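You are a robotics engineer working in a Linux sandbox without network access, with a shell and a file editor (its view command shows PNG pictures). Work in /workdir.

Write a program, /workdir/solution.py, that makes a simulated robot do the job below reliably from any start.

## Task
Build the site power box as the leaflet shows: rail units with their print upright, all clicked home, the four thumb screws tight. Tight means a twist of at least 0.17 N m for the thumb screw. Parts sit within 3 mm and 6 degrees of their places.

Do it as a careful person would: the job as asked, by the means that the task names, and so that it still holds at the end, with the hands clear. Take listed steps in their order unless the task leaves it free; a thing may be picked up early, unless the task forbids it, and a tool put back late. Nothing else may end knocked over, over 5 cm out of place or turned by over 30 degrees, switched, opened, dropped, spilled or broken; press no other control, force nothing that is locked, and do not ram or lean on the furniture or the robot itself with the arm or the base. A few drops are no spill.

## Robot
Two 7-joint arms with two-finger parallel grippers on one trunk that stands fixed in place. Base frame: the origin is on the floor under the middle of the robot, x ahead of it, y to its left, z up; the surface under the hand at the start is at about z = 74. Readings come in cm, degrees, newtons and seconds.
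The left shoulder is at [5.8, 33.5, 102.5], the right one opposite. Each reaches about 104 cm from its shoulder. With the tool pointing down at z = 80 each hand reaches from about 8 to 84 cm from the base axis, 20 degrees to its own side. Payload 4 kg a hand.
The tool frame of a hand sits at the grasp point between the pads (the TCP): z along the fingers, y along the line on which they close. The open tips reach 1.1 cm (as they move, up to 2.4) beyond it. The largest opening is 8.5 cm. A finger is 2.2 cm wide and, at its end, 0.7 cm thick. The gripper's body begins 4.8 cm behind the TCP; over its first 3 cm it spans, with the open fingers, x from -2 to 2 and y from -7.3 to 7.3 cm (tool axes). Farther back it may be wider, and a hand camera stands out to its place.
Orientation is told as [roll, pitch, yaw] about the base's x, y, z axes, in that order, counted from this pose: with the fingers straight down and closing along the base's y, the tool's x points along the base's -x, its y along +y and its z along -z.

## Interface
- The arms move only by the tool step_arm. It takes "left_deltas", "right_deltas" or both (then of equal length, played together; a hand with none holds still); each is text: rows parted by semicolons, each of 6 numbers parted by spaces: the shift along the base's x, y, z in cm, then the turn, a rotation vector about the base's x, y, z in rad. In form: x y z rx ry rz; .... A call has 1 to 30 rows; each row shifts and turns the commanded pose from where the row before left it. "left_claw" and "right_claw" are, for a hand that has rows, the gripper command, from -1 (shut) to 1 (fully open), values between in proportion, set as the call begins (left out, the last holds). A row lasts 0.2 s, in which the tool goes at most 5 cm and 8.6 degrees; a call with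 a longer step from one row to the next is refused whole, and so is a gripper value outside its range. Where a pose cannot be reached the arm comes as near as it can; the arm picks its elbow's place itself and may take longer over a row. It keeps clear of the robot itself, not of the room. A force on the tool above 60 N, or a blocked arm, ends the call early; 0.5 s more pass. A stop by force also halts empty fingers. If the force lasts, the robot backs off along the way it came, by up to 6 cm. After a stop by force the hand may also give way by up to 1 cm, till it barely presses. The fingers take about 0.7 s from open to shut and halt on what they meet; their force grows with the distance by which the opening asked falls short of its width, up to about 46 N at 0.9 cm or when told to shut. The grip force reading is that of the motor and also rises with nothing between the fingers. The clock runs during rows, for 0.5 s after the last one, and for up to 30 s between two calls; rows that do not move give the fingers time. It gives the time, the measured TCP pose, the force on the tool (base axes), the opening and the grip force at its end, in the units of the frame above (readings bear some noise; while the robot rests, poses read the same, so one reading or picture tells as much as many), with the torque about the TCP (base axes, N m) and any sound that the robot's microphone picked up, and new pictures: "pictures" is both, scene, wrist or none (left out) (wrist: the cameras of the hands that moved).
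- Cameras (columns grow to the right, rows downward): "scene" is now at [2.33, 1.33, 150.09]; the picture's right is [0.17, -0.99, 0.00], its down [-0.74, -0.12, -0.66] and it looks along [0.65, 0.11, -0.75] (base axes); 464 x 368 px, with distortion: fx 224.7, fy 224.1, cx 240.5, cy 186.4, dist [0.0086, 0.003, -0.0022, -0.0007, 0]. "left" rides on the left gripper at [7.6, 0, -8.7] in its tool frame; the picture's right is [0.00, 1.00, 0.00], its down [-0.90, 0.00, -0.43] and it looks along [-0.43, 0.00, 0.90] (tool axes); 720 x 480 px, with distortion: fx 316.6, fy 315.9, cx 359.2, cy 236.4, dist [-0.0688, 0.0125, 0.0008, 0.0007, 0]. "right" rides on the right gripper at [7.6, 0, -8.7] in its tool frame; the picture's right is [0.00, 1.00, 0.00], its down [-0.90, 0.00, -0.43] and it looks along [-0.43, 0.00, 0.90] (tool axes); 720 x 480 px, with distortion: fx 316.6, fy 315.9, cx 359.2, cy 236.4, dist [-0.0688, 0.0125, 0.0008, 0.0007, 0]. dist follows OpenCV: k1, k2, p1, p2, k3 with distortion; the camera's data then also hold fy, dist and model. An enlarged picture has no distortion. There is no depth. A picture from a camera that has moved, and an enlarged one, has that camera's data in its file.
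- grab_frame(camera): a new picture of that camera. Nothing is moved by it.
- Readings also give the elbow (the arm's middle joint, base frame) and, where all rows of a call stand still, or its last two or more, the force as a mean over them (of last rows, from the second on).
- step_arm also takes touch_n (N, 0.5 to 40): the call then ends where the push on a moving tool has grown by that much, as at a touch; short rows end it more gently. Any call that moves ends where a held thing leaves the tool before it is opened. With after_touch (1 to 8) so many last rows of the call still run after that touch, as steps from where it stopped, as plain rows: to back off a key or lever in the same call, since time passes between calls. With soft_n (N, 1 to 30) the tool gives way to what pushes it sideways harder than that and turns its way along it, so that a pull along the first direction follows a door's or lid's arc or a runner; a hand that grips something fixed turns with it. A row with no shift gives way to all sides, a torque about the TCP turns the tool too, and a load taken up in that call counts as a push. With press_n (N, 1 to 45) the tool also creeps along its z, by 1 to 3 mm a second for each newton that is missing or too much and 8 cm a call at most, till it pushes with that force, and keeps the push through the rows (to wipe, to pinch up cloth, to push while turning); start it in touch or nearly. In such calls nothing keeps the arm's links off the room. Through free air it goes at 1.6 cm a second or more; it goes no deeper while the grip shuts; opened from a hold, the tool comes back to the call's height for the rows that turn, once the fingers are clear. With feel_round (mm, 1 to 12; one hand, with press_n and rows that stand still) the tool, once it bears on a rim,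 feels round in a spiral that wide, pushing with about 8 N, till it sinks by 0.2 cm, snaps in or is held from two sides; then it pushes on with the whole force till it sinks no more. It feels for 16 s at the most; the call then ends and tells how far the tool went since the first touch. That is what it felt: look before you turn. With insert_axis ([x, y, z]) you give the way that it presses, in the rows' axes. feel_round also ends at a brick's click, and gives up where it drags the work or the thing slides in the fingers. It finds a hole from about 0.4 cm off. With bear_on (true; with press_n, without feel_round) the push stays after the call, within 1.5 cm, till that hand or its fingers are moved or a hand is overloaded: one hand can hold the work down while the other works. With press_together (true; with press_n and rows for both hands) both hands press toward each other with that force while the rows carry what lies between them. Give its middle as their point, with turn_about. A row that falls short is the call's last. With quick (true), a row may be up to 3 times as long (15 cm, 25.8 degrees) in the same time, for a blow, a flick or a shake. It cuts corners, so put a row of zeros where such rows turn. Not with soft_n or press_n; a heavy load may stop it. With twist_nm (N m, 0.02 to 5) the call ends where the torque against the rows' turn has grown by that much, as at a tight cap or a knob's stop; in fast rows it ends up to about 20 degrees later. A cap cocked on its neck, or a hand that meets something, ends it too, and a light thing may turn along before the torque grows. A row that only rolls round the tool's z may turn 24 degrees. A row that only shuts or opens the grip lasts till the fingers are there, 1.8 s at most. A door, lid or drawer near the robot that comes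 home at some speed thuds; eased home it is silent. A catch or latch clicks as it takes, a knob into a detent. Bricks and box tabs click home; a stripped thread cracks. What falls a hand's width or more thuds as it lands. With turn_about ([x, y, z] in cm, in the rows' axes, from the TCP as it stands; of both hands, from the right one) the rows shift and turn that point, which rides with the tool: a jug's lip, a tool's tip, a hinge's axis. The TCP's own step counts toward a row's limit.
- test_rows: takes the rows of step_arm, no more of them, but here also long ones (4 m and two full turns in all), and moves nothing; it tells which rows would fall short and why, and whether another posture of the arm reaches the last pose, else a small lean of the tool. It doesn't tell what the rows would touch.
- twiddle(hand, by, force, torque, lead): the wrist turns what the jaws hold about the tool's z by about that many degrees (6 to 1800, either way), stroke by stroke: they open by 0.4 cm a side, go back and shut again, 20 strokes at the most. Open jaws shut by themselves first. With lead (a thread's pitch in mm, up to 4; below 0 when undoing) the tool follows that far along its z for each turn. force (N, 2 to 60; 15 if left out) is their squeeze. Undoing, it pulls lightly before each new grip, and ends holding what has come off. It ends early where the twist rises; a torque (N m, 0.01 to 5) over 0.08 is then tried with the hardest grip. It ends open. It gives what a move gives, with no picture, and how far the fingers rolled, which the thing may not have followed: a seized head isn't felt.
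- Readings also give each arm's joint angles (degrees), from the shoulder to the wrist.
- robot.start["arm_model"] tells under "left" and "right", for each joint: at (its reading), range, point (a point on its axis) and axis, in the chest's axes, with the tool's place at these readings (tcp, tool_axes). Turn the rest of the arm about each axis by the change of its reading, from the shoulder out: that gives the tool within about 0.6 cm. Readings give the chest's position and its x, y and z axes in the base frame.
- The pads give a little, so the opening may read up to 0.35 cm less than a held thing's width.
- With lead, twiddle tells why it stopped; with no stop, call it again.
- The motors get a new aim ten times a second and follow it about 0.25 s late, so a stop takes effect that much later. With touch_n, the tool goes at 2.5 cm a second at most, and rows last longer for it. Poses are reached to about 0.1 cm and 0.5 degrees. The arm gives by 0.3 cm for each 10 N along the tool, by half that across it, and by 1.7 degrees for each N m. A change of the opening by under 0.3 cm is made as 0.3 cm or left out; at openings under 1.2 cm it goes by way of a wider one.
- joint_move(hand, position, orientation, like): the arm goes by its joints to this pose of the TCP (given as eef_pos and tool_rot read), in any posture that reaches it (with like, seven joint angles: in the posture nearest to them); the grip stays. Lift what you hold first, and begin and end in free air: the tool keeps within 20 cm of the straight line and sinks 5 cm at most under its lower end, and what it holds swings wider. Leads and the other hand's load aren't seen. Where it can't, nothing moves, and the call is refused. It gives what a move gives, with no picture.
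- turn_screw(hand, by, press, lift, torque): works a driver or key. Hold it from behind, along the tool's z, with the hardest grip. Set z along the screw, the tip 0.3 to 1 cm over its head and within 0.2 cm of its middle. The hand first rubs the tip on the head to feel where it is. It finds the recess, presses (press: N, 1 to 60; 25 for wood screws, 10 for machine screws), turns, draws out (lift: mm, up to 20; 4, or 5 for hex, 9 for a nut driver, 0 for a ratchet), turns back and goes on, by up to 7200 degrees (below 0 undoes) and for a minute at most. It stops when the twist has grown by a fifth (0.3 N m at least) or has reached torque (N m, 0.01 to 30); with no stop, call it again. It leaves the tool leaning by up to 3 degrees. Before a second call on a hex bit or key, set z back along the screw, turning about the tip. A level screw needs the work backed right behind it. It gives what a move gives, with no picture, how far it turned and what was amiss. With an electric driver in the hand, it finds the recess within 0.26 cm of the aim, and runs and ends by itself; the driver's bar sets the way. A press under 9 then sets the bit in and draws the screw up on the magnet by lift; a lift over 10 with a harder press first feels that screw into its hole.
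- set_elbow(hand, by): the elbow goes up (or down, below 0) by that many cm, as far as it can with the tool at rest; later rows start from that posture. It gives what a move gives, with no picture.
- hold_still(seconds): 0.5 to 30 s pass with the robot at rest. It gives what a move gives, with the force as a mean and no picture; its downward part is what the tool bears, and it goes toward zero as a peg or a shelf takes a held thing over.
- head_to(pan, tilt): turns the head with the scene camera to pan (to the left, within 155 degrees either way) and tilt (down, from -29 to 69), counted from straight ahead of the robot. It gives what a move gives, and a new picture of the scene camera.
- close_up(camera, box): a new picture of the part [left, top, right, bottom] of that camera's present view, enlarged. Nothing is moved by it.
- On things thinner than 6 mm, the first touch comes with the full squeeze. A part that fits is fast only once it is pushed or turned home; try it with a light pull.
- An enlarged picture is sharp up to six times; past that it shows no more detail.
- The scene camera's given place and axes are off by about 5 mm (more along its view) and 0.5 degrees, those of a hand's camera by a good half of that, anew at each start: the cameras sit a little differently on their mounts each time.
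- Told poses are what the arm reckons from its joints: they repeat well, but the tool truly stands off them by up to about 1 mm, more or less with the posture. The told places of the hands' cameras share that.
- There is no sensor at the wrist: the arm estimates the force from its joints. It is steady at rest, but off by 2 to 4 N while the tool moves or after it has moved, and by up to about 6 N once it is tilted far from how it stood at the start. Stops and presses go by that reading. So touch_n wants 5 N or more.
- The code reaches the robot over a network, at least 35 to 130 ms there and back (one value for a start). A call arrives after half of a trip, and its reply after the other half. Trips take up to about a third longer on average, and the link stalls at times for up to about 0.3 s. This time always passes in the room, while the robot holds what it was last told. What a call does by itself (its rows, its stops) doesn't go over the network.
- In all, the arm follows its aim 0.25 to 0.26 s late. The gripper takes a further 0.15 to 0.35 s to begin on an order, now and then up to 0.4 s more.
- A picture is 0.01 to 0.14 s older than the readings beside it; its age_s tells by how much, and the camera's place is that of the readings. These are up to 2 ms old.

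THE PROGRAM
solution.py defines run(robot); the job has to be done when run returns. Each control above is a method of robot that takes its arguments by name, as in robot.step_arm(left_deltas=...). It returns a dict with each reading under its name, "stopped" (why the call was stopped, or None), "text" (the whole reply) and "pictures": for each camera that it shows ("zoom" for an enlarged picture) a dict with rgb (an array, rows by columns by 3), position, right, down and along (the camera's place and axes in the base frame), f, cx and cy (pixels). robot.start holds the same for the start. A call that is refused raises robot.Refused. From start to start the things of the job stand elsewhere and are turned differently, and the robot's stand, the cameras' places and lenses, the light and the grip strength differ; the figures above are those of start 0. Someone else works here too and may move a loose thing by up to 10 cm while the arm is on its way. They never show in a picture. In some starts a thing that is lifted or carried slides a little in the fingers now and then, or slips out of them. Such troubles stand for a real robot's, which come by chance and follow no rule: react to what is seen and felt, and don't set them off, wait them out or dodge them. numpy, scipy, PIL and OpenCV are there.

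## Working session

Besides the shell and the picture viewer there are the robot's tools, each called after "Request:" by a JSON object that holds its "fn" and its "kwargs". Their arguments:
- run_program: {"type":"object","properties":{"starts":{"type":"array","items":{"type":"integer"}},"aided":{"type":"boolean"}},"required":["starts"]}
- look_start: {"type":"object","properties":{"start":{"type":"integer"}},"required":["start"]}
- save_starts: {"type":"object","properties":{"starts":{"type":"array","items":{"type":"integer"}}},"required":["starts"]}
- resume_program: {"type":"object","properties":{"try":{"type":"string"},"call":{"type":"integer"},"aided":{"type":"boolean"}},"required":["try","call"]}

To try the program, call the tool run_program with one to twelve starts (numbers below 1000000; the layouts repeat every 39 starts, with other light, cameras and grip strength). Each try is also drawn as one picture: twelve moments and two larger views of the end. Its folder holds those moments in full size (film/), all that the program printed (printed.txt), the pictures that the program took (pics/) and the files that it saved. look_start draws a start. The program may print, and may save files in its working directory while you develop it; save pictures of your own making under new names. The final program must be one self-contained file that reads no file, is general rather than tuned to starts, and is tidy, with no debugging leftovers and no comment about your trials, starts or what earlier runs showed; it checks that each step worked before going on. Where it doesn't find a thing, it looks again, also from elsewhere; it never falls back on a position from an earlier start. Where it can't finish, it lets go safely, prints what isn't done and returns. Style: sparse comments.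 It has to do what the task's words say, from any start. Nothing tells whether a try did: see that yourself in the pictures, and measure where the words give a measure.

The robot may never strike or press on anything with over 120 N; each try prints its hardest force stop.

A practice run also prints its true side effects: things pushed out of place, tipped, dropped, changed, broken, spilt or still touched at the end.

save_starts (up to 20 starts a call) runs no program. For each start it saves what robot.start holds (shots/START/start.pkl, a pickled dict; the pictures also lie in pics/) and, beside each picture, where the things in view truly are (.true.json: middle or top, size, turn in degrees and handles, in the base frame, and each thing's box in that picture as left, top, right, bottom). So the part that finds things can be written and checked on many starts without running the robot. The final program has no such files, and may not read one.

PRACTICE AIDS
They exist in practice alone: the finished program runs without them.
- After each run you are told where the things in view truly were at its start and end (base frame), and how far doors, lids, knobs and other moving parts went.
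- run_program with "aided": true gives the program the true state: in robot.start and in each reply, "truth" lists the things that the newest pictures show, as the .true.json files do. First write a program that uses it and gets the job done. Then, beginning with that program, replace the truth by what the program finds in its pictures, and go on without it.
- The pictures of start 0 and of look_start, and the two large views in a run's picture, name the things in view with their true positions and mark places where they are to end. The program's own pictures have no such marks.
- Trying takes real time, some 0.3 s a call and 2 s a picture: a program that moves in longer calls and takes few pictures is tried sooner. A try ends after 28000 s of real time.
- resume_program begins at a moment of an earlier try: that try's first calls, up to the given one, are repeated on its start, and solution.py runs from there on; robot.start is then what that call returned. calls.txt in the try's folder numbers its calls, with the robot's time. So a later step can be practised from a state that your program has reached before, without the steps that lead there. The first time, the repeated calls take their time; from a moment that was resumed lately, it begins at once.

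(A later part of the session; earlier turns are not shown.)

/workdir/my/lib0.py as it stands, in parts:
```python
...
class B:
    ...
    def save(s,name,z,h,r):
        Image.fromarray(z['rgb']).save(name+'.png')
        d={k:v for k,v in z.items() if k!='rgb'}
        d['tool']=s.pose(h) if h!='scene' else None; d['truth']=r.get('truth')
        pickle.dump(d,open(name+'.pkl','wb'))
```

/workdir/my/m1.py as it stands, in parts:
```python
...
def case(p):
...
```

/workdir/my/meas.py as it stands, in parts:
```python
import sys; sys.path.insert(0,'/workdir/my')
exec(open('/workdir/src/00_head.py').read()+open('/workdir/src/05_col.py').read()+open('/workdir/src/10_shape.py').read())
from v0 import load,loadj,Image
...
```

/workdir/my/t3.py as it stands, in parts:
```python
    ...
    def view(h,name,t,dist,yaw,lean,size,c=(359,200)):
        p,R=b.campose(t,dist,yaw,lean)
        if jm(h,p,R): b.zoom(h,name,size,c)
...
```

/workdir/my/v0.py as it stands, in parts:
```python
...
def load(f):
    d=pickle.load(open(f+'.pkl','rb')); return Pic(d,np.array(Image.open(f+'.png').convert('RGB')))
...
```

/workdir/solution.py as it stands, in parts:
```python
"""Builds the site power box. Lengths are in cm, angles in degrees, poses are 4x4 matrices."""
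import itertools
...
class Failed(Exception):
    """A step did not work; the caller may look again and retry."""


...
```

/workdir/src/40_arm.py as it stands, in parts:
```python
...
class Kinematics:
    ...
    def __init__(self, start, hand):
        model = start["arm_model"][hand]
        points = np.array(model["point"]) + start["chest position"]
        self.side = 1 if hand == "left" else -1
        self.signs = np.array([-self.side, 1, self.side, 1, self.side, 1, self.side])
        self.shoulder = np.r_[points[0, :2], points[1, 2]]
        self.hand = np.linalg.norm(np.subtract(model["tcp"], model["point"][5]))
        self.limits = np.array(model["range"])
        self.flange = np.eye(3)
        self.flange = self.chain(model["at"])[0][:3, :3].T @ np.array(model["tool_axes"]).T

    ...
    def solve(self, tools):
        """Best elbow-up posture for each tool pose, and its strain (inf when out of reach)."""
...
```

View /workdir/my/m.png

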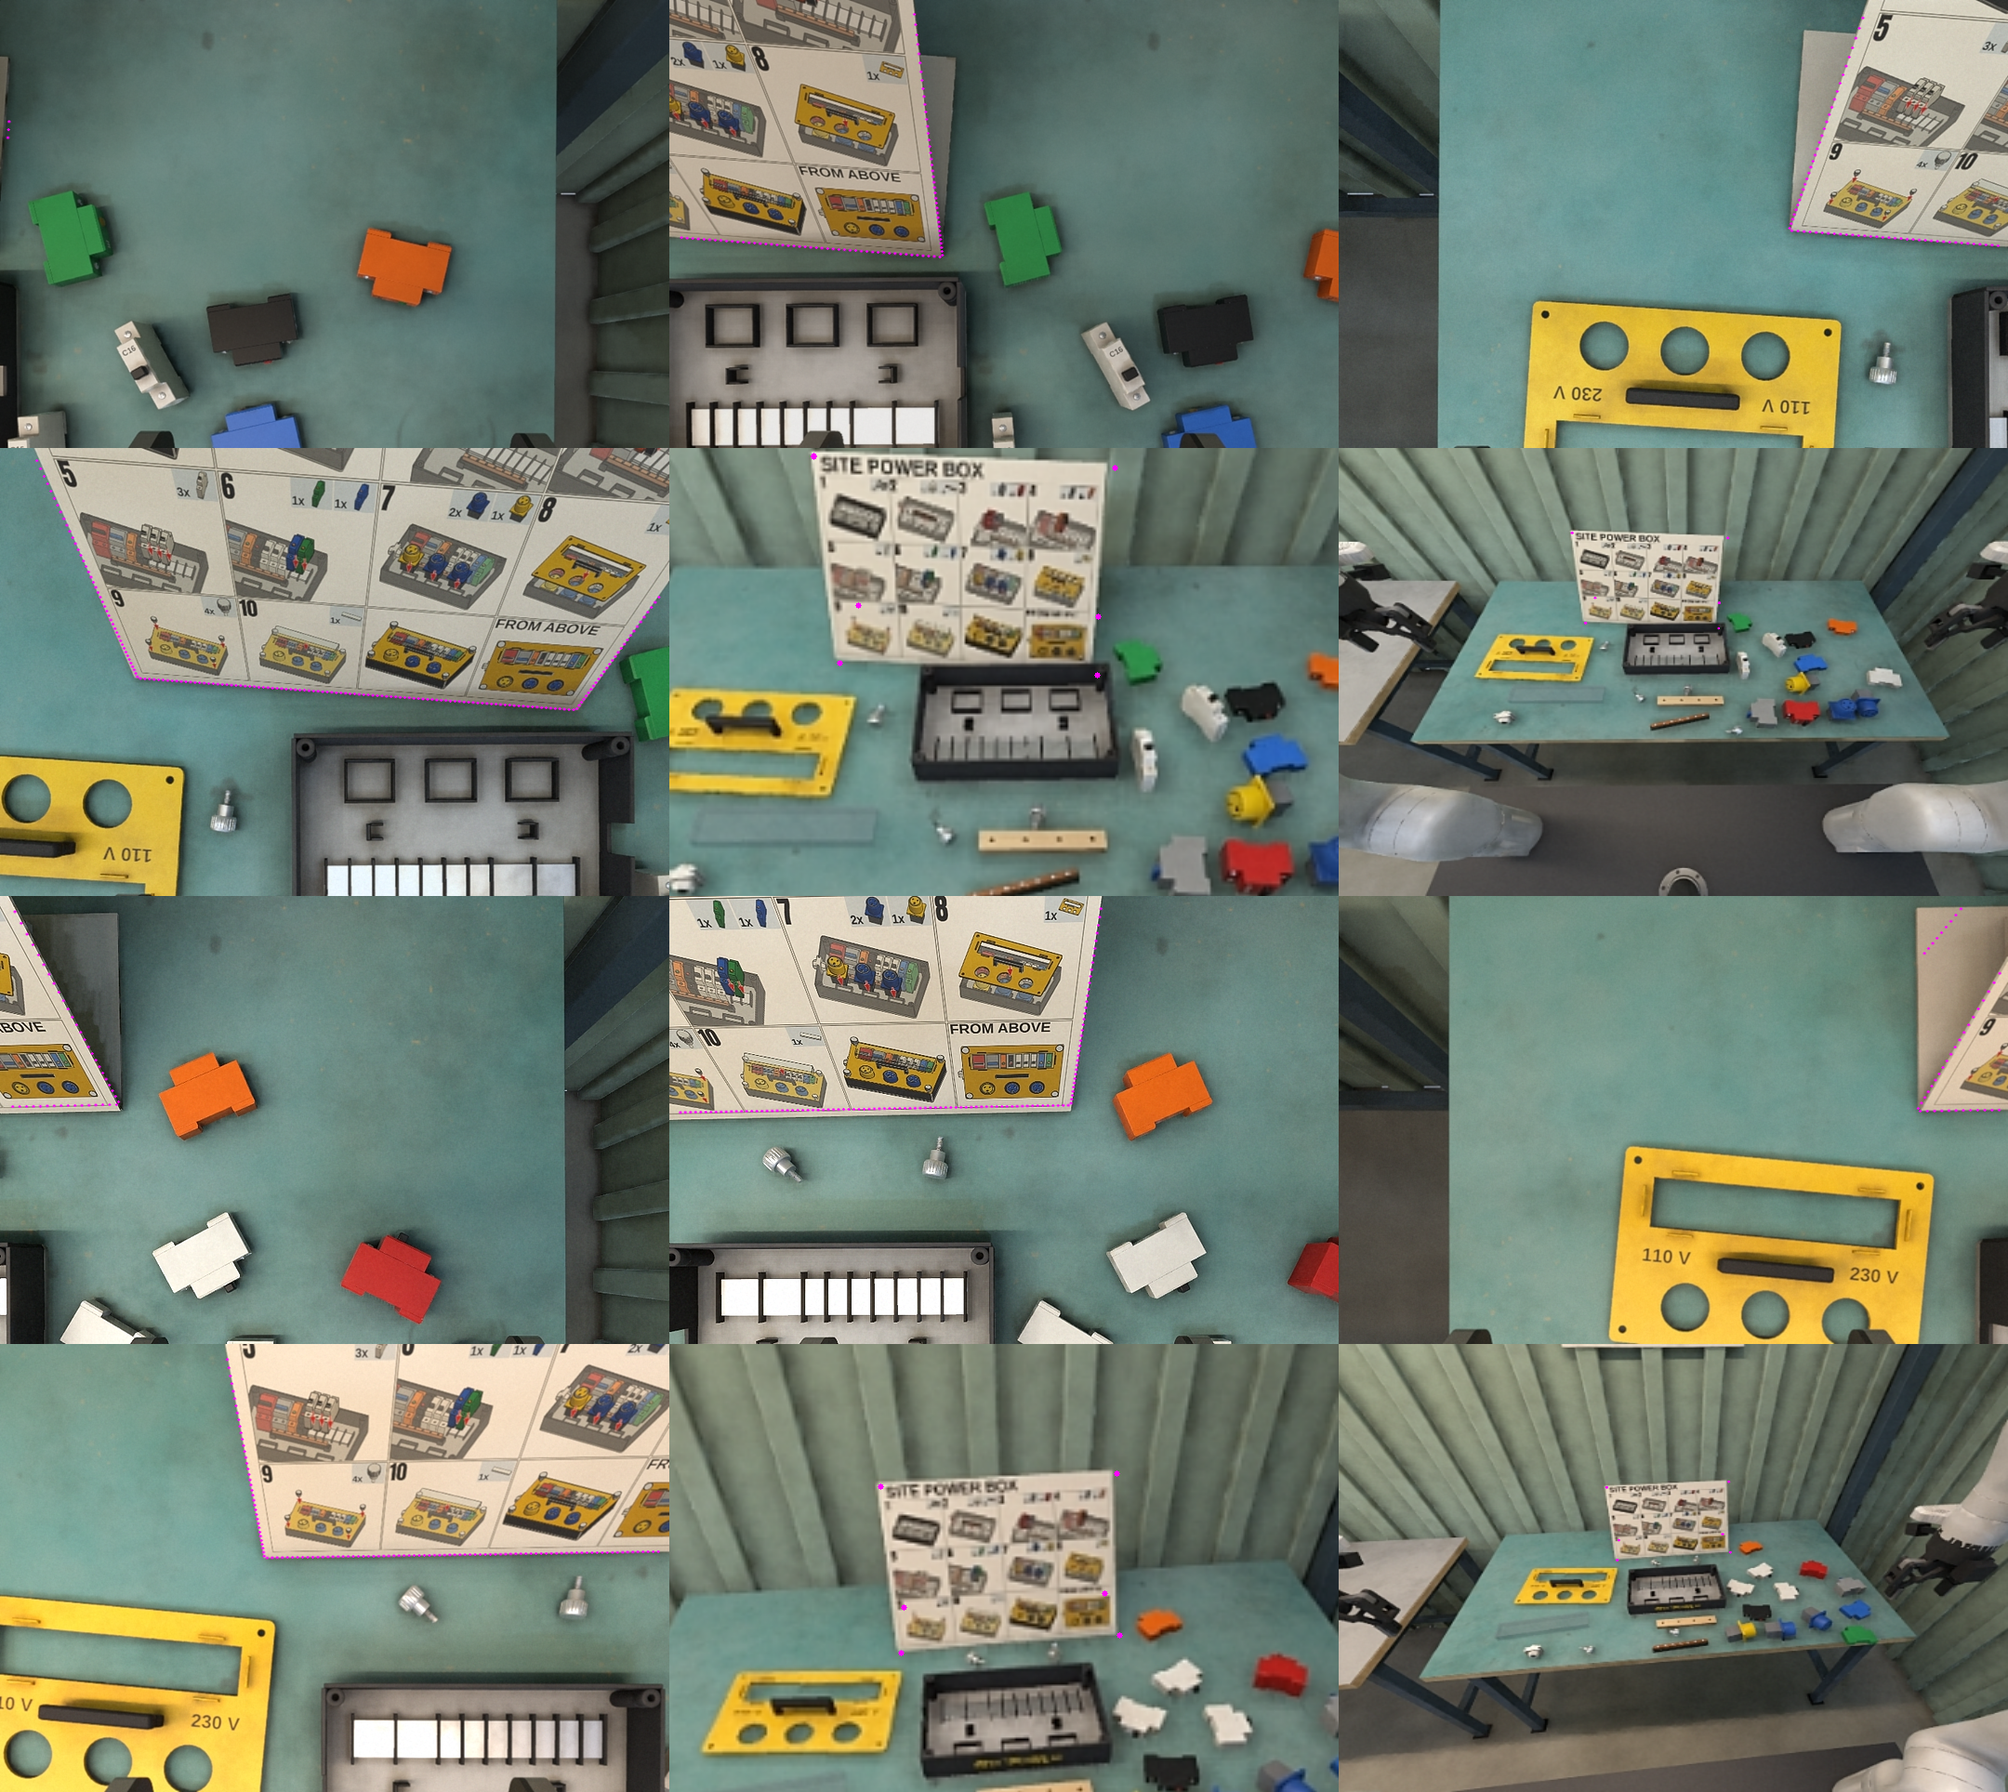

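```bash
cd /workdir && cp -r src my/src_old && sed -i 's#/workdir/src/#/workdir/my/src_old/#g' my/meas.py && rm src/*.py && cat > src/00_head.py <<'EOF'
"""Builds the site power box. Lengths are in cm, angles in degrees, poses are 4x4 matrices."""
import itertools
from functools import cached_property, lru_cache

import cv2
import numpy as np
from scipy.ndimage import gaussian_filter1d
from scipy.spatial import ConvexHull
from scipy.spatial.transform import Rotation

X, Y, Z = np.eye(3)
DOWN = np.diag([-1.0, 1.0, -1.0])
TABLE_Z = 74.0
TABLE_HALF = np.array([35.0, 65.0])
HANDS = ("left", "right")
WIDEST = 8.52


class Failed(Exception):
    """A step did not work; the caller may look again and retry."""


# ---------------------------------------------------------------- poses

def turn(axis, degrees):
    a = np.radians(np.asarray(degrees, float))
    i, j = {"x": (1, 2), "y": (2, 0), "z": (0, 1)}[axis]
    m = np.zeros(a.shape + (3, 3))
    m[..., 3 - i - j, 3 - i - j] = 1
    m[..., i, i] = m[..., j, j] = np.cos(a)
    m[..., j, i] = np.sin(a)
    m[..., i, j] = -np.sin(a)
    return m


def pose(position=(0, 0, 0), rotation=np.eye(3)):
    position, rotation = np.asarray(position, float), np.asarray(rotation, float)
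    m = np.zeros(np.broadcast_shapes(position.shape[:-1], rotation.shape[:-2]) + (4, 4))
    m[..., :3, :3], m[..., :3, 3], m[..., 3, 3] = rotation, position, 1
    return m


def yawed(degrees):
    return pose(rotation=turn("z", degrees))


def inv(m):
    return np.linalg.inv(m)


def apply(m, points):
    offset = m[..., None, :3, 3] if m.ndim > 2 else m[:3, 3]
    return np.asarray(points, float) @ np.swapaxes(m[..., :3, :3], -1, -2) + offset


def raised(m, by):
    return pose(np.multiply.outer(by, Z)) @ m


def backed(m, by):
    return m @ pose(np.multiply.outer(by, -Z))


def unit(v):
    return v / (np.linalg.norm(v, axis=-1, keepdims=True) + 1e-12)


def rotvec(rotation):
    return Rotation.from_matrix(rotation).as_rotvec()


def spin(vector):
    return Rotation.from_rotvec(vector).as_matrix()


def twist(six):
    return pose(six[:3], spin(six[3:]))


def aligning(a, b):
    """The least turn that takes direction a to direction b."""
    axis = np.cross(a, b)
    if np.linalg.norm(axis) < 1e-6 and a @ b < 0:
        return spin(np.pi * unit(np.cross(a, X if abs(a[0]) < 0.9 else Y)))
    return spin(unit(axis) * np.arctan2(np.linalg.norm(axis), a @ b))


def angle(a, b):
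    trace = np.sum(a[..., :3, :3] * b[..., :3, :3], axis=(-1, -2))
    return np.degrees(np.arccos(np.clip((trace - 1) / 2, -1, 1)))


def distance(a, b):
    return np.linalg.norm(a[..., :3, 3] - b[..., :3, 3], axis=-1)


def heading(m):
    return np.degrees(np.arctan2(m[..., 1, 0], m[..., 0, 0]))


def grid(*axes):
    return np.stack(np.meshgrid(*axes, indexing="ij"), -1).reshape(-1, len(axes))


def spaced(low, high, step):
    return np.linspace(low, high, int(np.ceil((high - low) / step - 1e-6)) + 1)


EOF
cat > src/05_col.py <<'EOF'
# ---------------------------------------------------------------- colours

# Each material in deep shade, in dim light and in full light, when the table has the colour TABLE_TINT.
TABLE_TINT = np.array([100.0, 140.0, 128.0])
COLOURS = {
    "table": ((30, 48, 46), (62, 88, 82), (128, 172, 156)),
    "glass": ((70, 85, 88), (80, 100, 102), (135, 162, 165)),
    "white": ((70, 72, 64), (165, 160, 150), (255, 250, 240)),
    "grey": ((45, 47, 46), (105, 104, 104), (185, 182, 180)),
    "slate": ((35, 38, 38), (80, 78, 78), (140, 135, 135)),
    "black": ((8, 8, 8), (15, 15, 15), (68, 64, 64)),
    "floor": ((55, 55, 52), (85, 82, 80), (200, 188, 178)),
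    "steel": ((55, 60, 57), (90, 96, 92), (255, 255, 255)),
    "paper": ((70, 68, 60), (160, 150, 135), (255, 240, 215)),
    "wood": ((60, 50, 32), (170, 140, 100), (255, 220, 165)),
    "copper": ((65, 38, 15), (130, 75, 35), (255, 200, 135)),
    "brass": ((60, 50, 20), (120, 100, 40), (230, 195, 90)),
    "red": ((55, 8, 6), (135, 25, 22), (225, 50, 45)),
    "orange": ((85, 38, 10), (180, 82, 30), (255, 135, 55)),
    "yellow": ((80, 65, 5), (170, 135, 20), (255, 220, 55)),
    "green": ((10, 45, 18), (32, 105, 48), (65, 175, 88)),
    "blue": ((8, 25, 58), (25, 65, 135), (65, 125, 225)),
}
MATERIALS = list(COLOURS)


def opponent(rgb):
    """Brightness and two colour differences."""
    return rgb @ np.array([[1 / 3, 1, 0], [1 / 3, -1, -1], [1 / 3, 0, 1]], np.float32)


SHADES = opponent(np.array(list(COLOURS.values()), np.float32))
HUES = np.array([[np.interp(np.arange(256), np.r_[0, s[:, 0]], np.r_[0, s[:, k]]) for k in (1, 2)] for s in SHADES], np.float32)


def likeness(colour, material, lit=True):
    """How well opponent colours suit a material, from 0 to 1; lit surfaces face upward."""
    light = colour[..., 0]
    level = np.clip(light, 0, 255).astype(int)
    a, b = HUES[material, 0, level], HUES[material, 1, level]
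    low = np.where(lit, SHADES[material, 1, 0], SHADES[material, 0, 0])
    dark = (light - np.clip(light, low, SHADES[material, 2, 0])) / (5 + 0.1 * light)
    hue = np.hypot(colour[..., 1] - a, colour[..., 2] - b) / (4 + 0.045 * light + 0.16 * np.hypot(a, b))
    return np.exp(-(dark ** 2 + hue ** 2) / 2)


EOF
cat > src/10_shape.py <<'EOF'
# ---------------------------------------------------------------- shapes

def span(v):
    return (-v, v) if np.isscalar(v) else sorted(v)


def block(material, x, y, z, top=0.0, bottom=0.0):
    """A box with bevelled top or bottom edges; a single number means minus to plus."""
    (x0, x1), (y0, y1) = span(x), span(y)
    levels = [(z[0], bottom), (z[0] + bottom, 0), (z[1] - top, 0), (z[1], top)]
    return material, np.array([(a, b, h) for h, k in levels for a in (x0 + k, x1 - k) for b in (y0 + k, y1 - k)])


def drum(material, profile, x=0.0, y=0.0, sides=24):
    """A turned solid from (height, radius) pairs."""
    a = np.arange(sides) * 2 * np.pi / sides
    return material, np.array([(x + r * c, y + r * s, h) for h, r in profile for c, s in zip(np.cos(a), np.sin(a))])


def disc(material, radius, height, x=0.0, y=0.0):
    return drum(material, [(height - 0.05, radius), (height + 0.01, radius)], x, y, sides=12)


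def slab(material, x, y, profile):
    """A plate with rounded corners of the given (height, radius) profile."""
    radius = max(r for _, r in profile)
    return material, np.vstack([drum(material, profile, a, b, 12)[1] for a in span(x - radius) for b in span(y - radius)])


def moved(solid, by):
    return solid[0], apply(by, solid[1])


class Shape:
    """A union of convex solids; those without a material are holes."""

    def __init__(self, solids):
        self.solids, planes, owners, edges, faces = [], [], [], [], []
        for index, (material, points) in enumerate(solids):
            hull = ConvexHull(points)
            own, face = np.unique(hull.equations.round(5) + 0.0, axis=0, return_inverse=True)
            face = face.ravel()
            for i, k in zip(*np.nonzero(face[:, None] < face[hull.neighbors])):
                edges.append(points[np.delete(hull.simplices[i], k)])
                faces.append((len(planes) + face[i], len(planes) + face[hull.neighbors[i, k]]))
            planes += list(own)
            owners += [index] * len(own)
            self.solids.append(points[hull.vertices])
        self.planes, self.owner = np.array(planes, np.float32), np.array(owners)
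        self.edges, self.faces = np.array(edges), np.array(faces)
        self.first = np.searchsorted(self.owner, np.arange(len(solids)))
        self.material = np.array([MATERIALS.index(m) if m else -1 for m, _ in solids])
        self.hollow = self.material < 0
        self.sharp = np.sum(self.planes[self.faces[:, 0], :3] * self.planes[self.faces[:, 1], :3], 1) < 0.8
        points = np.vstack([p for m, p in solids if m])
        self.corners = points[ConvexHull(points).vertices]
        self.centre = (points.min(0) + points.max(0)) / 2
        self.radius = np.linalg.norm(points - self.centre, axis=1).max()

    def clearance(self, points):
        """Roughly how far points lie outside the shape."""
        heights = np.tensordot(self.planes[:, :3], points, (1, -1)) + self.planes[:, 3].reshape(-1, *[1] * (points.ndim - 1))
        return np.maximum.reduceat(heights, self.first)[~self.hollow].min(0)

    def cast(self, eye, targets):
        """Along rays from the eye: depth (1 at the target), material and surface normal."""
        height = -(self.planes[:, :3] @ eye.astype(np.float32) + self.planes[:, 3])
        slope = self.planes[:, :3] @ (targets - eye).T.astype(np.float32)
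        slope[np.abs(slope) < 1e-9] = 1e-9
        t = height[:, None] / slope
        enter = np.maximum.reduceat(np.where(slope < 0, t, -1e9), self.first)
        leave = np.minimum.reduceat(np.where(slope > 0, t, 1e9), self.first)
        for h in np.flatnonzero(self.hollow):
            inside = (enter >= enter[h]) & (enter < leave[h]) & ~self.hollow[:, None]
            enter = np.where(inside, leave[h], enter)
        enter = np.where((enter < leave) & (enter > 0) & ~self.hollow[:, None], enter, np.inf)
        solid, depth = enter.argmin(0), enter.min(0)
        plane = (t == depth).argmax(0)
        return depth, self.material[solid], self.planes[plane, :3] * np.where(self.hollow[self.owner[plane]], -1, 1)[:, None]

    def outline(self, eye, spacing):
        """Points on the edges that may show from the eye, with their directions."""
        facing = (self.planes[:, :3] @ eye + self.planes[:, 3] > 0)[self.faces]
        hollow = self.hollow[self.owner[self.faces[:, 0]]]
        chosen = np.flatnonzero(np.where(hollow, self.sharp, (facing[:, 0] != facing[:, 1]) | (facing[:, 0] & self.sharp)))
        start, along = self.edges[chosen, 0], self.edges[chosen, 1] - self.edges[chosen, 0]
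        counts = (np.linalg.norm(along, axis=1) / spacing + chosen * 0.618 % 1).astype(int)
        edge = np.repeat(np.arange(len(chosen)), counts)
        share = (np.arange(len(edge)) - np.repeat(counts.cumsum() - counts, counts) + 0.5) / counts[edge]
        return start[edge] + share[:, None] * along[edge], unit(along[edge])


def cast(parts, eye, targets):
    """What rays meet first among (shape, pose) pairs and the table: depth, material, normal, part index."""
    rays = targets - eye
    depth = (TABLE_Z - eye[2]) / np.minimum(rays[:, 2], -1e-6)
    material, owner, normal = np.zeros(len(rays), int), np.full(len(rays), -1), np.tile(Z, (len(rays), 1))
    for index, (shape, at) in enumerate(parts):
        near = np.flatnonzero(np.linalg.norm(np.cross(unit(rays), apply(at, shape.centre) - eye), axis=1) < shape.radius)
        if len(near):
            d, m, n = shape.cast(apply(inv(at), eye), apply(inv(at), targets[near]))
            hit = d < depth[near]
            near = near[hit]
            depth[near], material[near], normal[near], owner[near] = d[hit], m[hit], n[hit] @ at[:3, :3].T, index
    return depth, material, normal, owner


EOF
cat > src/15_parts.py <<'EOF'
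# ---------------------------------------------------------------- the parts

BOTH = (-1, 1)
FLOOR, RIM = 0.6, 5.4
RIBS = -11.7 + np.r_[0, 4, 8 + 2.2 * np.arange(8)]
RAIL_Y, POCKET_Y, BUSBAR_Y = 4.2, -5.4, -0.7
POCKETS = (-7.6, 0, 7.6)
BOSSES = [(13.3 * a, 8.0 * b) for a, b in ((-1, -1), (1, 1), (1, -1), (-1, 1))]


def case_solids():
    wall = (FLOOR, RIM)
    solids = [block("black", 14.5, (8.83 * k, 9.2 * k), wall) for k in BOTH]
    solids += [block("black", (-14.5, -14.13), (1.4 * k, 9.2 * k), wall) for k in BOTH]
    solids += [block("black", (14.13, 14.5), 9.2, wall), block("black", (-14.5, -14.13), 1.4, (FLOOR, 2.0))]
    solids += [block("floor", 14.5, 9.2, (0, FLOOR)), block("steel", 11.7, (RAIL_Y - 1.72, RAIL_Y + 1.72), (FLOOR, 1.1))]
    solids += [drum("black", [(FLOOR, 0.8), (RIM, 0.8)], x, y, 16) for x, y in BOSSES]
    solids += [block("black", (x - 0.15, x + 0.15), (RAIL_Y - 2.4, RAIL_Y + 2.4), (FLOOR, 1.65), top=0.08) for x in RIBS]
    for x, k in itertools.product(POCKETS, BOTH):
        solids += [block("black", (x + 2.05 * k, x + 2.35 * k), (POCKET_Y - 2.05, POCKET_Y + 2.05), (FLOOR, 1.58), top=0.08),
                   block("black", (x - 2.35, x + 2.35), (POCKET_Y + 1.75 * k, POCKET_Y + 2.05 * k), (FLOOR, 1.58), top=0.08)]
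    for k in BOTH:
        solids.append(block("black", (7.62 * k, 7.88 * k), (BUSBAR_Y - 0.8, BUSBAR_Y + 0.8), (FLOOR, 1.97)))
        solids += [block("black", (6.4 * k, 7.7 * k), (BUSBAR_Y + 0.55 * j, BUSBAR_Y + 0.8 * j), (FLOOR, 1.97)) for j in BOTH]
    return solids


def cover_solids():
    through = (0.49, 0.91)
    solids = [slab("yellow", 14.5, 9.2, [(0.5, 0.7), (0.9, 0.7)]), block(None, 11.65, (RAIL_Y - 2.37, RAIL_Y + 2.37), through)]
    solids += [drum(None, [(z, 2.31) for z in through], x, POCKET_Y) for x in POCKETS]
    solids += [disc("black", 0.37, 0.9, x, y) for x, y in BOSSES]
    solids.append(block("black", 4.9, (-1.77, -0.43), (3.1, 4.3), top=0.12, bottom=0.12))
    for k in BOTH:
        solids += [block("black", (4.0 * k, 4.9 * k), (-1.7, -0.5), (0.9, 3.3)), block("black", 10, (8.5 * k, 8.78 * k), (0, 0.5)),
                   block("yellow", (12.26 * k, 12.56 * k), (RAIL_Y - 1.5, RAIL_Y + 1.5), (0.9, 1.4))]
        solids += [block("yellow", (7.5 * k, 10 * k), (RAIL_Y + 2.77 * j, RAIL_Y + 3.07 * j), (0.9, 1.4)) for j in BOTH]
    return solids


def unit_solids(colour, half, lever=None, dot=None):
    solids = [block(colour, half, 4, (0.55, 4.4)), block(colour, half, 2.25, (4.4, 6), top=0.15)]
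    solids += [block(colour, half, (1.8 * k, 4 * k), (0, 0.55), bottom=0.17) for k in BOTH]
    if lever:
        return solids + [block(lever, half - 0.3, (-1.17, -0.32), (6, 6.8), top=0.1)]
    return solids + [drum(dot, [(6, 0.38), (6.08, 0.33)], y=-0.8, sides=12)]


def outlet_solids(colour):
    return [drum(colour, [(4.6, 2.18), (7.55, 2.18), (7.8, 1.98)], sides=32),
            slab(colour, 2.7, 2.7, [(4.05, 0.17), (4.13, 0.25), (4.52, 0.25), (4.6, 0.17)]),
            block("slate", 2, 1.7, (0, 4.05), bottom=0.2), disc("black", 0.36, 7.8, y=-0.86),
            *[disc("black", 0.26, 7.8, 0.77 * k, 0.47) for k in BOTH]]


def gland_solids():
    solids = [block("white", 0.25, 1.34, (0, 3.4))]
    for k in BOTH:
        outward = pose((0, 0, 1.7), turn("y", 90 * k))
        solids += [block("white", (0.25 * k, 0.6 * k), 1.9, (0, 3.4)), moved(disc("black", 0.6, 1.7), outward),
                   moved(drum("white", [(0.6, 1.3), (1.4, 1.3), (1.7, 1.0)], sides=6), outward)]
    return solids


def busbar_solids():
    return [block("copper", 7.2, 0.34, (1.8, 2.7)), block("black", 7.5, 0.5, (0, 1.8))]


def screw_solids():
    return [drum("steel", [(2.4, 1.08), (2.52, 1.2), (3.68, 1.2), (3.8, 1.08)]),
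            drum("steel", [(1.4, 0.7), (2.4, 0.7)], sides=16), drum("steel", [(0, 0.3), (1.4, 0.3)], sides=12)]


def leaflet_solids():
    sheet = np.array([(x, y, z) for x in span(21.3) for y, z in ((0, 0), (14, 26.6), (14.3, 26.6), (0.3, 0))])
    return [("paper", sheet), block("floor", 21.3, (0.3, 19), (0, 0.2))]


def strip_solids():
    return [block("wood", 8.45, 1.4, (0, 1.6))]


class Kind:
    """A sort of thing: its shape, how it may lie, the turns that leave its outline alike, and where to hold it.

    A hold is (turn of the closing axis from the part's y, width, x range, z range)."""

    def __init__(self, name, solids, lying=(), alike=(0,), same=(0,), holds=(), colour=None):
        self.name, self.solids, self.lying, self.holds = name, solids, lying, holds
        self.alike, self.same = yawed(alike), yawed(same)
        self.colour = MATERIALS.index(colour or solids[0][0])

    @cached_property
    def shape(self):
        return Shape(self.solids)

    @cached_property
    def rests(self):
        """Poses on the table, upright first, with the middle over the origin."""
        rests = []
        for axis, degrees in [("x", 0), *self.lying]:
            rotation = turn(axis, degrees)
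            x, y, _ = rotation @ self.shape.centre
            rests.append(pose((-x, -y, TABLE_Z - (self.shape.corners @ rotation[2]).min()), rotation))
        return np.array(rests)

    def settled(self, at):
        """The nearest pose in which it rests on the table."""
        rests = (self.rests[:, None] @ self.alike).reshape(-1, 4, 4)
        rest = rests[np.argmax(rests[:, 2, :3] @ at[2, :3])]
        relative = at[:3, :3] @ rest[:3, :3].T
        degrees = np.degrees(np.arctan2(relative[1, 0] - relative[0, 1], relative[0, 0] + relative[1, 1]))
        return pose(apply(at, self.shape.centre) * (1, 1, 0), turn("z", degrees)) @ rest


def rail_unit(name, colour, half, **mark):
    holds = [(0, 4.5, half, (4.4, 5.85)), (0, 8.0, half, (0.2, 4.4))]
    return Kind(name, unit_solids(colour, half, **mark), [("y", 90)], (0, 180), holds=holds)


def outlet(name, colour):
    holds = [(degrees, 4.36, 0.4, (4.6, 7.55)) for degrees in range(0, 180, 30)]
    return Kind(name, outlet_solids(colour), [("y", 80), ("x", 76)], (0, 180), holds=holds)


CASE = Kind("case", case_solids(), colour="floor")
LEAFLET = Kind("leaflet", leaflet_solids())
STRIP = Kind("screw holder", strip_solids(), alike=(0, 180), same=(0, 180))
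GLAND = Kind("cable gland", gland_solids(), alike=(0, 180), same=(0, 180), holds=[(90, 3.4, 0.8, (0.9, 2.5))])
BUSBAR = Kind("busbar", busbar_solids(), [("x", 90)], (0, 180), (0, 180), [(0, 1.0, 7, (0.2, 1.8))])
MAIN = rail_unit("main switch", "red", 1.8, lever="black")
TRIP = rail_unit("earth leakage trip", "grey", 1.8, lever="blue")
SURGE = rail_unit("surge arrester", "orange", 0.9, dot="green")
LAMP = rail_unit("supply lamp", "black", 0.9, dot="red")
BREAKER = rail_unit("circuit breaker", "white", 0.9, lever="black")
NEUTRAL = rail_unit("neutral block", "blue", 0.9, dot="brass")
EARTH = rail_unit("earth block", "green", 0.9, dot="brass")
RAIL_UNITS = [MAIN, TRIP, SURGE, LAMP, BREAKER, BREAKER, BREAKER, NEUTRAL, EARTH]
YELLOW_OUTLET, BLUE_OUTLET = outlet("yellow outlet", "yellow"), outlet("blue outlet", "blue")
OUTLETS = [YELLOW_OUTLET, BLUE_OUTLET, BLUE_OUTLET]
COVER = Kind("cover", cover_solids(), holds=[(0, 1.34, 3.5, (3.2, 4.2))])
SCREW = Kind("thumb screw", screw_solids(), [("y", 90), ("y", 180)], holds=[(0, 2.4, 0.35, (2.5, 3.7))])
WINDOW = Kind("window", [block("glass", 12.2, 2.7, (0, 2.4))], alike=(0, 180), same=(0, 180), holds=[(0, 5.4, 11, (0.2, 2.4))])

# The leaflet's order, with each part's place in the case.
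STEPS = [(GLAND, (-14.315, 0, 2.0)), (BUSBAR, (0, BUSBAR_Y, FLOOR)),
         *[(kind, (x, RAIL_Y, FLOOR)) for kind, x in zip(RAIL_UNITS, (RIBS[1:] + RIBS[:-1]) / 2)],
         *[(kind, (x, POCKET_Y, FLOOR)) for kind, x in zip(OUTLETS, POCKETS)],
         (COVER, (0, 0, RIM - 0.5)), *[(SCREW, (x, y, RIM - 1.0)) for x, y in BOSSES], (WINDOW, (0, RAIL_Y, RIM + 0.4))]


class Thing:
    def __init__(self, kind, at=None):
        self.kind, self.pose = kind, at
        self.seated = []

    @property
    def parts(self):
        return [(self.kind.shape, self.pose)] + [(kind.shape, self.pose @ seat) for kind, seat in self.seated]

    @property
    def centre(self):
        return apply(self.pose, self.kind.shape.centre)


def fingertip(gap):
    """How far the tips reach beyond the tool's origin."""
    return np.sqrt(5.75 ** 2 - (gap / 2 - 0.57) ** 2) - 3.3


def hand_boxes(gap):
    """The gripper in its tool frame: pads, their backs and links, then everything behind them."""
    tip, y = fingertip(gap), gap / 2
    fingers = [[(1.1, (k * y, k * (y + 0.7)), (tip - 3.75, tip)), (0.75, (k * (y + 0.7), k * (y + 1.3)), (tip - 3.9, tip - 0.65)),
                (1.5, (k * (y + 0.2), k * (y + 3.3)), (tip - 6, tip - 3.8))] for k in BOTH]
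    body = [(2, 6.1 + 0.16 * gap, (-9.5, -4.8)), (3.8, 3.8, (-20, -10)), ((-5.4, -3), 1.6, (-12, -8.2)),
            ((3.5, 9.8), 1.6, (-12, -8.2)), ((3.5, 8), 4.7, (-17, -14)), (4.8, 4.8, (-36, -20))]
    return fingers[0] + fingers[1], body


@lru_cache(64)
def finger_shape(gap):
    grown = [(span(x)[1] + 0.1, np.add(span(y), (-0.1, 0.1)), (z[0], z[1] + 0.12)) for x, y, z in hand_boxes(gap)[0]]
    return Shape([block("black", *box) for box in grown])


EOF
cat > src/20_sight.py <<'EOF'
# ---------------------------------------------------------------- seeing

def camera_pose(shot):
    u, _, v = np.linalg.svd(np.c_[shot["right"], shot["down"], shot["along"]])
    return pose(shot["position"], u @ v)


class Camera:
    """What has been learned about a hand's camera: its error on the mount and its colour balance."""

    def __init__(self):
        self.correction, self.gain = np.eye(4), np.ones(3, np.float32)

    def balance(self, pictures):
        pixels = np.vstack([p.rgb[::4, ::4].reshape(-1, 3) for p in pictures]) + 1.0
        hue = np.log(pixels[:, 1:] / pixels[:, :1])
        chosen = (hue[:, 0] > 0.12) & (hue[:, 0] < 0.7) & (np.abs(hue[:, 0] - hue[:, 1] - 0.08) < 0.25) & (pixels[:, 1] > 60)
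        for _ in range(3):
            chosen = (np.linalg.norm(hue - np.median(hue[chosen], 0), axis=1) < 0.12) & (pixels[:, 1] > 60)
        self.gain = (TABLE_TINT / np.median(pixels[chosen], 0)).astype(np.float32)


class Picture:
    def __init__(self, shot, camera, tool, gap):
        self.rgb, self.camera, self.told = np.asarray(shot["rgb"]), camera, camera_pose(shot)
        self.focal, self.middle = shot["f"], np.array([shot["cx"], shot["cy"]])
        self.size = np.array(self.rgb.shape[1::-1])
        self.fingers = (finger_shape(round(gap, 1)), tool)

    @cached_property
    def colours(self):
        return opponent(np.where(self.rgb.min(-1, keepdims=True) > 245, 255, self.rgb * self.camera.gain).astype(np.float32))

    @property
    def pose(self):
        return self.told @ self.camera.correction

    @property
    def eye(self):
        return self.pose[:3, 3]

    def project(self, points):
        local = (points - self.eye) @ self.pose[:3, :3]
        return local[..., :2] / np.maximum(local[..., 2:], 1.0) * self.focal + self.middle

    def shows(self, points, margin=6):
        pixels = self.project(points)
        return np.all((pixels > margin) & (pixels < self.size - margin), -1) & ((points - self.eye) @ self.pose[:3, 2] > 4)

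    def on_level(self, pixels, z):
        rays = np.c_[(pixels - self.middle) / self.focal, np.ones(len(pixels))] @ self.pose[:3, :3].T
        return self.eye + rays * ((z - self.eye[2]) / np.minimum(rays[:, 2:], -0.05))

    def sample(self, pixels):
        pixels = np.float32(pixels)
        return cv2.remap(self.colours, pixels[..., 0], pixels[..., 1], cv2.INTER_LINEAR, borderMode=cv2.BORDER_REPLICATE)

    def paint(self, image, shape, at, scale, offset=0.0, values=None):
        """Draws a shape into a scaled image, low solids first."""
        solids = [apply(at, points) for points in shape.solids]
        for k in np.argsort([points[:, 2].max() for points in solids]):
            corners = cv2.convexHull(np.int32((((self.project(solids[k]) + 0.5) * scale - 0.5) - offset) * 8))
            cv2.fillConvexPoly(image, corners, int(shape.material[k] + 1 if values is None else values[k]), shift=3)


class Edges:
    """Points on the edges of a thing as a picture should show them, each with the nearby edges that it does show."""

    def __init__(self, thing, others, picture, reach):
        self.picture, eye, own = picture, picture.eye, thing.parts
        spacing = max(4 * np.linalg.norm(thing.centre - eye) / picture.focal, thing.kind.shape.radius / 45)
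        found = [(at, *shape.outline(apply(inv(at), eye), spacing)) for shape, at in own]
        points = np.vstack([apply(at, p) for at, p, _ in found])
        along = np.vstack([d @ at[:3, :3].T for at, _, d in found])
        shown = picture.shows(points)
        points, along = points[shown], along[shown]
        across = unit(np.cross(along, points - eye))
        far = np.linalg.norm(points - eye, axis=1)
        aside = across * (1.5 * far / picture.focal)[:, None]
        sides = cast(own + others + [picture.fingers], eye, np.vstack([points - aside, points + aside]))
        depth, material, normal, owner = [v.reshape(2, len(points), *v.shape[1:]) for v in sides]
        mine = (owner >= 0) & (owner < len(own))
        crease = mine.all(0) & (material[0] == material[1])
        keep = (mine.any(0) & (depth.max(0) > 1 - 0.15 / far) & (mine | (depth > 1 - 0.15 / far)).all(0)
                & np.where(crease, np.sum(normal[0] * normal[1], 1) < 0.6, material[0] != material[1]))
        keep &= ~(crease & (material[0] == MATERIALS.index("black")))
        self.points, self.crease, self.count = points[keep], crease[keep], int(keep.sum())
        self.pixel = np.median(far) / picture.focal if self.count else 1.0
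        if self.count:
            self.match(along[keep], across[keep], material[:, keep], normal[:, keep, 2] > 0.75, mine[:, keep], reach)

    def match(self, along, across, material, lit, mine, reach):
        picture, pixels = self.picture, self.picture.project(self.points)
        tangent = unit(picture.project(self.points + 0.01 * along) - pixels)
        normal = tangent[:, ::-1] * (1, -1)
        normal *= np.sign(np.sum(normal * (picture.project(self.points + 0.01 * across) - pixels), 1))[:, None]
        self.slope = np.stack([np.sum((picture.project(self.points + 0.001 * e) - pixels) * normal, 1) for e in np.eye(3)], 1) * 1000
        half = int(np.clip(reach / self.pixel, 3, 70)) + 5
        steps = np.arange(-half, half + 1)
        line = pixels[:, None] + steps[:, None] * normal[:, None]
        profile = np.mean([picture.sample(line + k * tangent[:, None]) for k in (-2.4, -1.2, 0, 1.2, 2.4)], 0)
        rise = np.linalg.norm(gaussian_filter1d(profile, 1.1, axis=1, order=1) * (1, 0.8, 0.8), axis=-1)
        suits = [likeness(gaussian_filter1d(profile, 0.8, axis=1), m[:, None], up[:, None]) for m, up in zip(material, lit)]
        sides = []
        for k, shift in ((0, 1), (1, -1)):
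            expected, opposite = [np.maximum(np.roll(suits[j], 2 * shift, 1), np.roll(suits[j], 4 * shift, 1)) for j in (k, 1 - k)]
            sides.append(np.where(mine[k][:, None], 0.1 + 0.9 * expected, np.maximum(expected, 0.6 - 0.5 * opposite)))
        weight = np.sqrt(sides[0] * sides[1]) ** 1.5 * np.clip((rise - 0.7) / (rise + 2), 0, 1)
        weight[(rise <= np.roll(rise, 1, 1)) | (rise < np.roll(rise, -1, 1)) | (np.abs(steps) > half - 4)] = 0
        best = np.argsort(-weight, axis=1)[:, :5]
        before, peak, after = [np.take_along_axis(np.roll(rise, k, 1), best, 1) for k in (1, 0, -1)]
        self.offsets = steps[best] + np.clip(0.5 * (before - after) / np.minimum(before - 2 * peak + after, -1e-6), -0.5, 0.5)
        self.weights = np.take_along_axis(weight, best, 1) * np.where(self.crease, 0.3, 1)[:, None]

    def jacobian(self, frame):
        return np.c_[self.slope @ frame[:3, :3], np.cross(self.points - frame[:3, 3], self.slope) @ frame[:3, :3]]

    def pull(self, shift, blur):
        """For each point: where the picture wants it, and how firmly."""
        blur = max(blur / self.pixel, 0.7)
        shares = self.weights * np.exp(-((self.offsets - shift[:, None]) / blur) ** 2 / 2)
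        total = shares.sum(1)
        firmness = total / (total + 0.15) / blur ** 2 / max(2.0, self.count / 60)
        return np.sum(shares * self.offsets, 1) / (total + 1e-9), firmness

    def support(self, slack=0.06):
        """The share of the outline that the picture bears out, and the number of points tried."""
        if not self.count or self.crease.all():
            return 0.0, 0
        near = self.weights * np.exp(-(self.offsets / max(slack / self.pixel, 1.3)) ** 2 / 2)
        return float(np.mean(np.minimum(near.max(1)[~self.crease] / 0.3, 1))), int(np.sum(~self.crease))


ON_TABLE = np.r_[2, 2, 0.004, np.radians([0.03, 0.03, 15])]
ROUGH, FINE = (0.6, 0.3, 0.14, 0.06, 0.03), (0.25, 0.1, 0.04, 0.02)


def fit(thing, pictures, others, spread=ON_TABLE, frame=None, blurs=ROUGH):
    """Moves a thing to where the pictures show its edges, as far as the spread about the frame allows."""
    start, state = thing.pose, np.zeros(6)
    frame = pose(thing.centre) if frame is None else frame
    for blur in blurs:
        views = [e for e in (Edges(thing, others, p, 2.5 * blur) for p in pictures) if e.count]
        jacobians, step = [e.jacobian(frame @ pose(state[:3])) for e in views], np.zeros(6)
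        for sharpening in (1, 1, 0.8, 0.8, 0.6, 0.6):
            stiffness, force = np.diag(spread ** -2.0), -state / spread ** 2
            for e, j in zip(views, jacobians):
                wanted, firmness = e.pull(j @ step, blur * sharpening)
                stiffness, force = stiffness + j.T @ (j * firmness[:, None]), force + j.T @ (firmness * wanted)
            step = np.linalg.solve(stiffness, force)
        state += step
        thing.pose = frame @ twist(state) @ inv(frame) @ start


def support(thing, pictures, others, slack=0.06):
    shares, counts = np.array([Edges(thing, others, p, 3 * slack).support(slack) for p in pictures]).T
    return shares @ counts / max(counts.sum(), 1), int(counts.sum())


def agreement(thing, pictures, others, points):
    """How well the pictures show the thing's colours at these points of it: the mean and the number in view."""
    values = []
    for picture in pictures:
        shown = points[picture.shows(points)]
        _, material, normal, owner = cast(thing.parts + others + [picture.fingers], picture.eye, shown)
        if len(shown):
            suits = likeness(picture.sample(picture.project(shown)[None])[0], material, normal[:, 2] > 0.75)
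            values.append(np.where(owner < len(thing.parts), suits, np.nan))
    return np.concatenate(values + [[np.nan]])


def calibrate(camera, pictures, things):
    """Finds the camera's error on its mount from several views of things on the table."""
    arm_error, mount_error = np.r_[[0.04] * 3, [0.0006] * 3], np.r_[[0.35] * 3, [0.006] * 3]
    spread = np.r_[mount_error, np.tile(arm_error, len(pictures)), np.tile(ON_TABLE, len(things))]
    state, first = np.zeros(len(spread)), 6 + 6 * len(pictures)
    told, starts, frames = [p.told for p in pictures], [t.pose for t in things], [pose(t.centre) for t in things]
    for blur in (0.7, 0.45, 0.25, 0.12, 0.06, 0.03):
        views, step = [], np.zeros(len(spread))
        for (i, picture), (k, thing) in itertools.product(enumerate(pictures), enumerate(things)):
            if picture.shows(thing.centre, -100):
                e = Edges(thing, [part for t in things if t is not thing for part in t.parts], picture, 2.5 * blur)
                if e.count:
                    columns = np.r_[0:6, 6 + 6 * i:12 + 6 * i, first + 6 * k:first + 6 + 6 * k]
                    views.append((e, columns, np.c_[-np.tile(e.jacobian(picture.pose), 2), e.jacobian(frames[k])]))
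        for sharpening in (1, 1, 0.8, 0.6):
            stiffness, force = np.diag(spread ** -2.0), -state / spread ** 2
            for e, columns, j in views:
                wanted, firmness = e.pull(j @ step[columns], blur * sharpening)
                stiffness[np.ix_(columns, columns)] += j.T @ (j * firmness[:, None])
                force[columns] += j.T @ (firmness * wanted)
            step = np.linalg.solve(stiffness, force)
        state += step
        moves = [twist(six) for six in state.reshape(-1, 6)]
        camera.correction = moves[0]
        for picture, start, move in zip(pictures, told, moves[1:]):
            picture.told = start @ move
        for thing, start, frame, move in zip(things, starts, frames, moves[1 + len(pictures):]):
            thing.pose = thing.kind.settled(frame @ move @ inv(frame) @ start)


class Search:
    """Matches a kind's outline and colours against the parts of a picture that nothing known explains."""

    def __init__(self, kind, picture, known, table):
        self.kind, self.picture, shape = kind, picture, kind.shape
        self.cell = max(0.16, shape.radius / 32)
        self.scale = min(1.0, (picture.eye[2] - TABLE_Z) / picture.focal / self.cell)
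        colours = cv2.resize(picture.colours, None, fx=self.scale, fy=self.scale, interpolation=cv2.INTER_AREA)
        taken = np.zeros(colours.shape[:2], np.uint8)
        for other, at in known + [picture.fingers]:
            if picture.shows(apply(at, other.corners), -300).any():
                layer = np.zeros_like(taken)
                picture.paint(layer, other, at, self.scale)
                taken |= layer
        pixels = grid(np.arange(taken.shape[0]), np.arange(taken.shape[1]))[:, ::-1]
        self.places = picture.on_level((pixels + 0.5) / self.scale - 0.5, TABLE_Z + min(shape.centre[2], 2)).reshape(*taken.shape, 3)
        free = (taken == 0) & np.all(np.abs(self.places[..., :2] - table) < TABLE_HALF + 3, -1)
        bare = likeness(colours, 0, False)
        self.materials = list(dict.fromkeys([kind.colour, *shape.material[~shape.hollow]]))
        suits = [np.maximum(likeness(colours, m), 0.6 * likeness(colours, m, False)) for m in self.materials]
        suits = [s * s / (s + bare + 1e-6) for s in suits]
        self.gains = [np.float32((1.25 * s - 0.25 - 0.7 * bare * (1 - s)) * free) for s in suits]
        self.own = np.float32(suits[0] * free)

    def spots(self, count=4):
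        """Likely middles, as (amount of the kind's colour, cell)."""
        size = max(self.kind.shape.radius * 0.35, 0.6) / self.cell
        amount = cv2.GaussianBlur(self.own, (0, 0), size, borderType=cv2.BORDER_CONSTANT)
        rows, columns = np.nonzero((amount >= cv2.dilate(amount, np.ones((int(size) * 2 + 1,) * 2))) & (amount > 0.04))
        return sorted(((amount[r, c], (r, c)) for r, c in zip(rows, columns)), reverse=True)[:count]

    def best(self, cell):
        """The best pose near a cell for each way of lying, as (score, pose)."""
        picture, shape, results = self.picture, self.kind.shape, []
        room = int(shape.radius * 0.75 / self.cell) + 3
        ring = np.ones((2 * int(0.6 / self.cell + 1) + 1,) * 2, np.uint8)
        for rest in self.kind.rests:
            turns = spaced(0, 360, min(15, 50 / shape.radius + 1))[:-1]
            level = apply(rest, shape.centre)[2]
            middle = picture.on_level((np.array([cell[::-1]]) + 0.5) / self.scale - 0.5, level)[0]
            poses = pose(middle * (1, 1, 0), turn("z", turns)) @ rest
            pixels = (picture.project(apply(poses, shape.corners)).reshape(-1, 2) + 0.5) * self.scale - 0.5
            low = np.maximum(pixels.min(0), -200).astype(int) - len(ring)
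            width, height = np.minimum(pixels.max(0), np.add(self.own.shape[::-1], 200)).astype(int) + len(ring) - low
            shift = np.float32([[1, 0, room - low[0]], [0, 1, room - low[1]]])
            windows = [cv2.warpAffine(g, shift, (width + 2 * room, height + 2 * room)) for g in self.gains + [self.own]]
            trials = []
            for at in poses:
                labels = np.zeros((height, width), np.uint8)
                picture.paint(labels, shape, at, self.scale, low)
                body = np.uint8(labels > 0)
                masks = [labels == m + 1 for m in self.materials] + [-0.7 * (cv2.dilate(body, ring) - body)]
                scores = sum(cv2.matchTemplate(w, np.float32(m), cv2.TM_CCORR) for w, m in zip(windows, masks))
                _, score, _, place = cv2.minMaxLoc(scores)
                there = picture.on_level(picture.project(middle)[None] + np.subtract(place, room) / self.scale, level)[0]
                trials.append((score * self.cell ** 2, pose(there - middle) @ at))
            results.append(max(trials, key=lambda trial: trial[0]))
        return results


EOF
cat > my/env.py <<'EOF'
import glob,json,pickle,time,os
from PIL import Image
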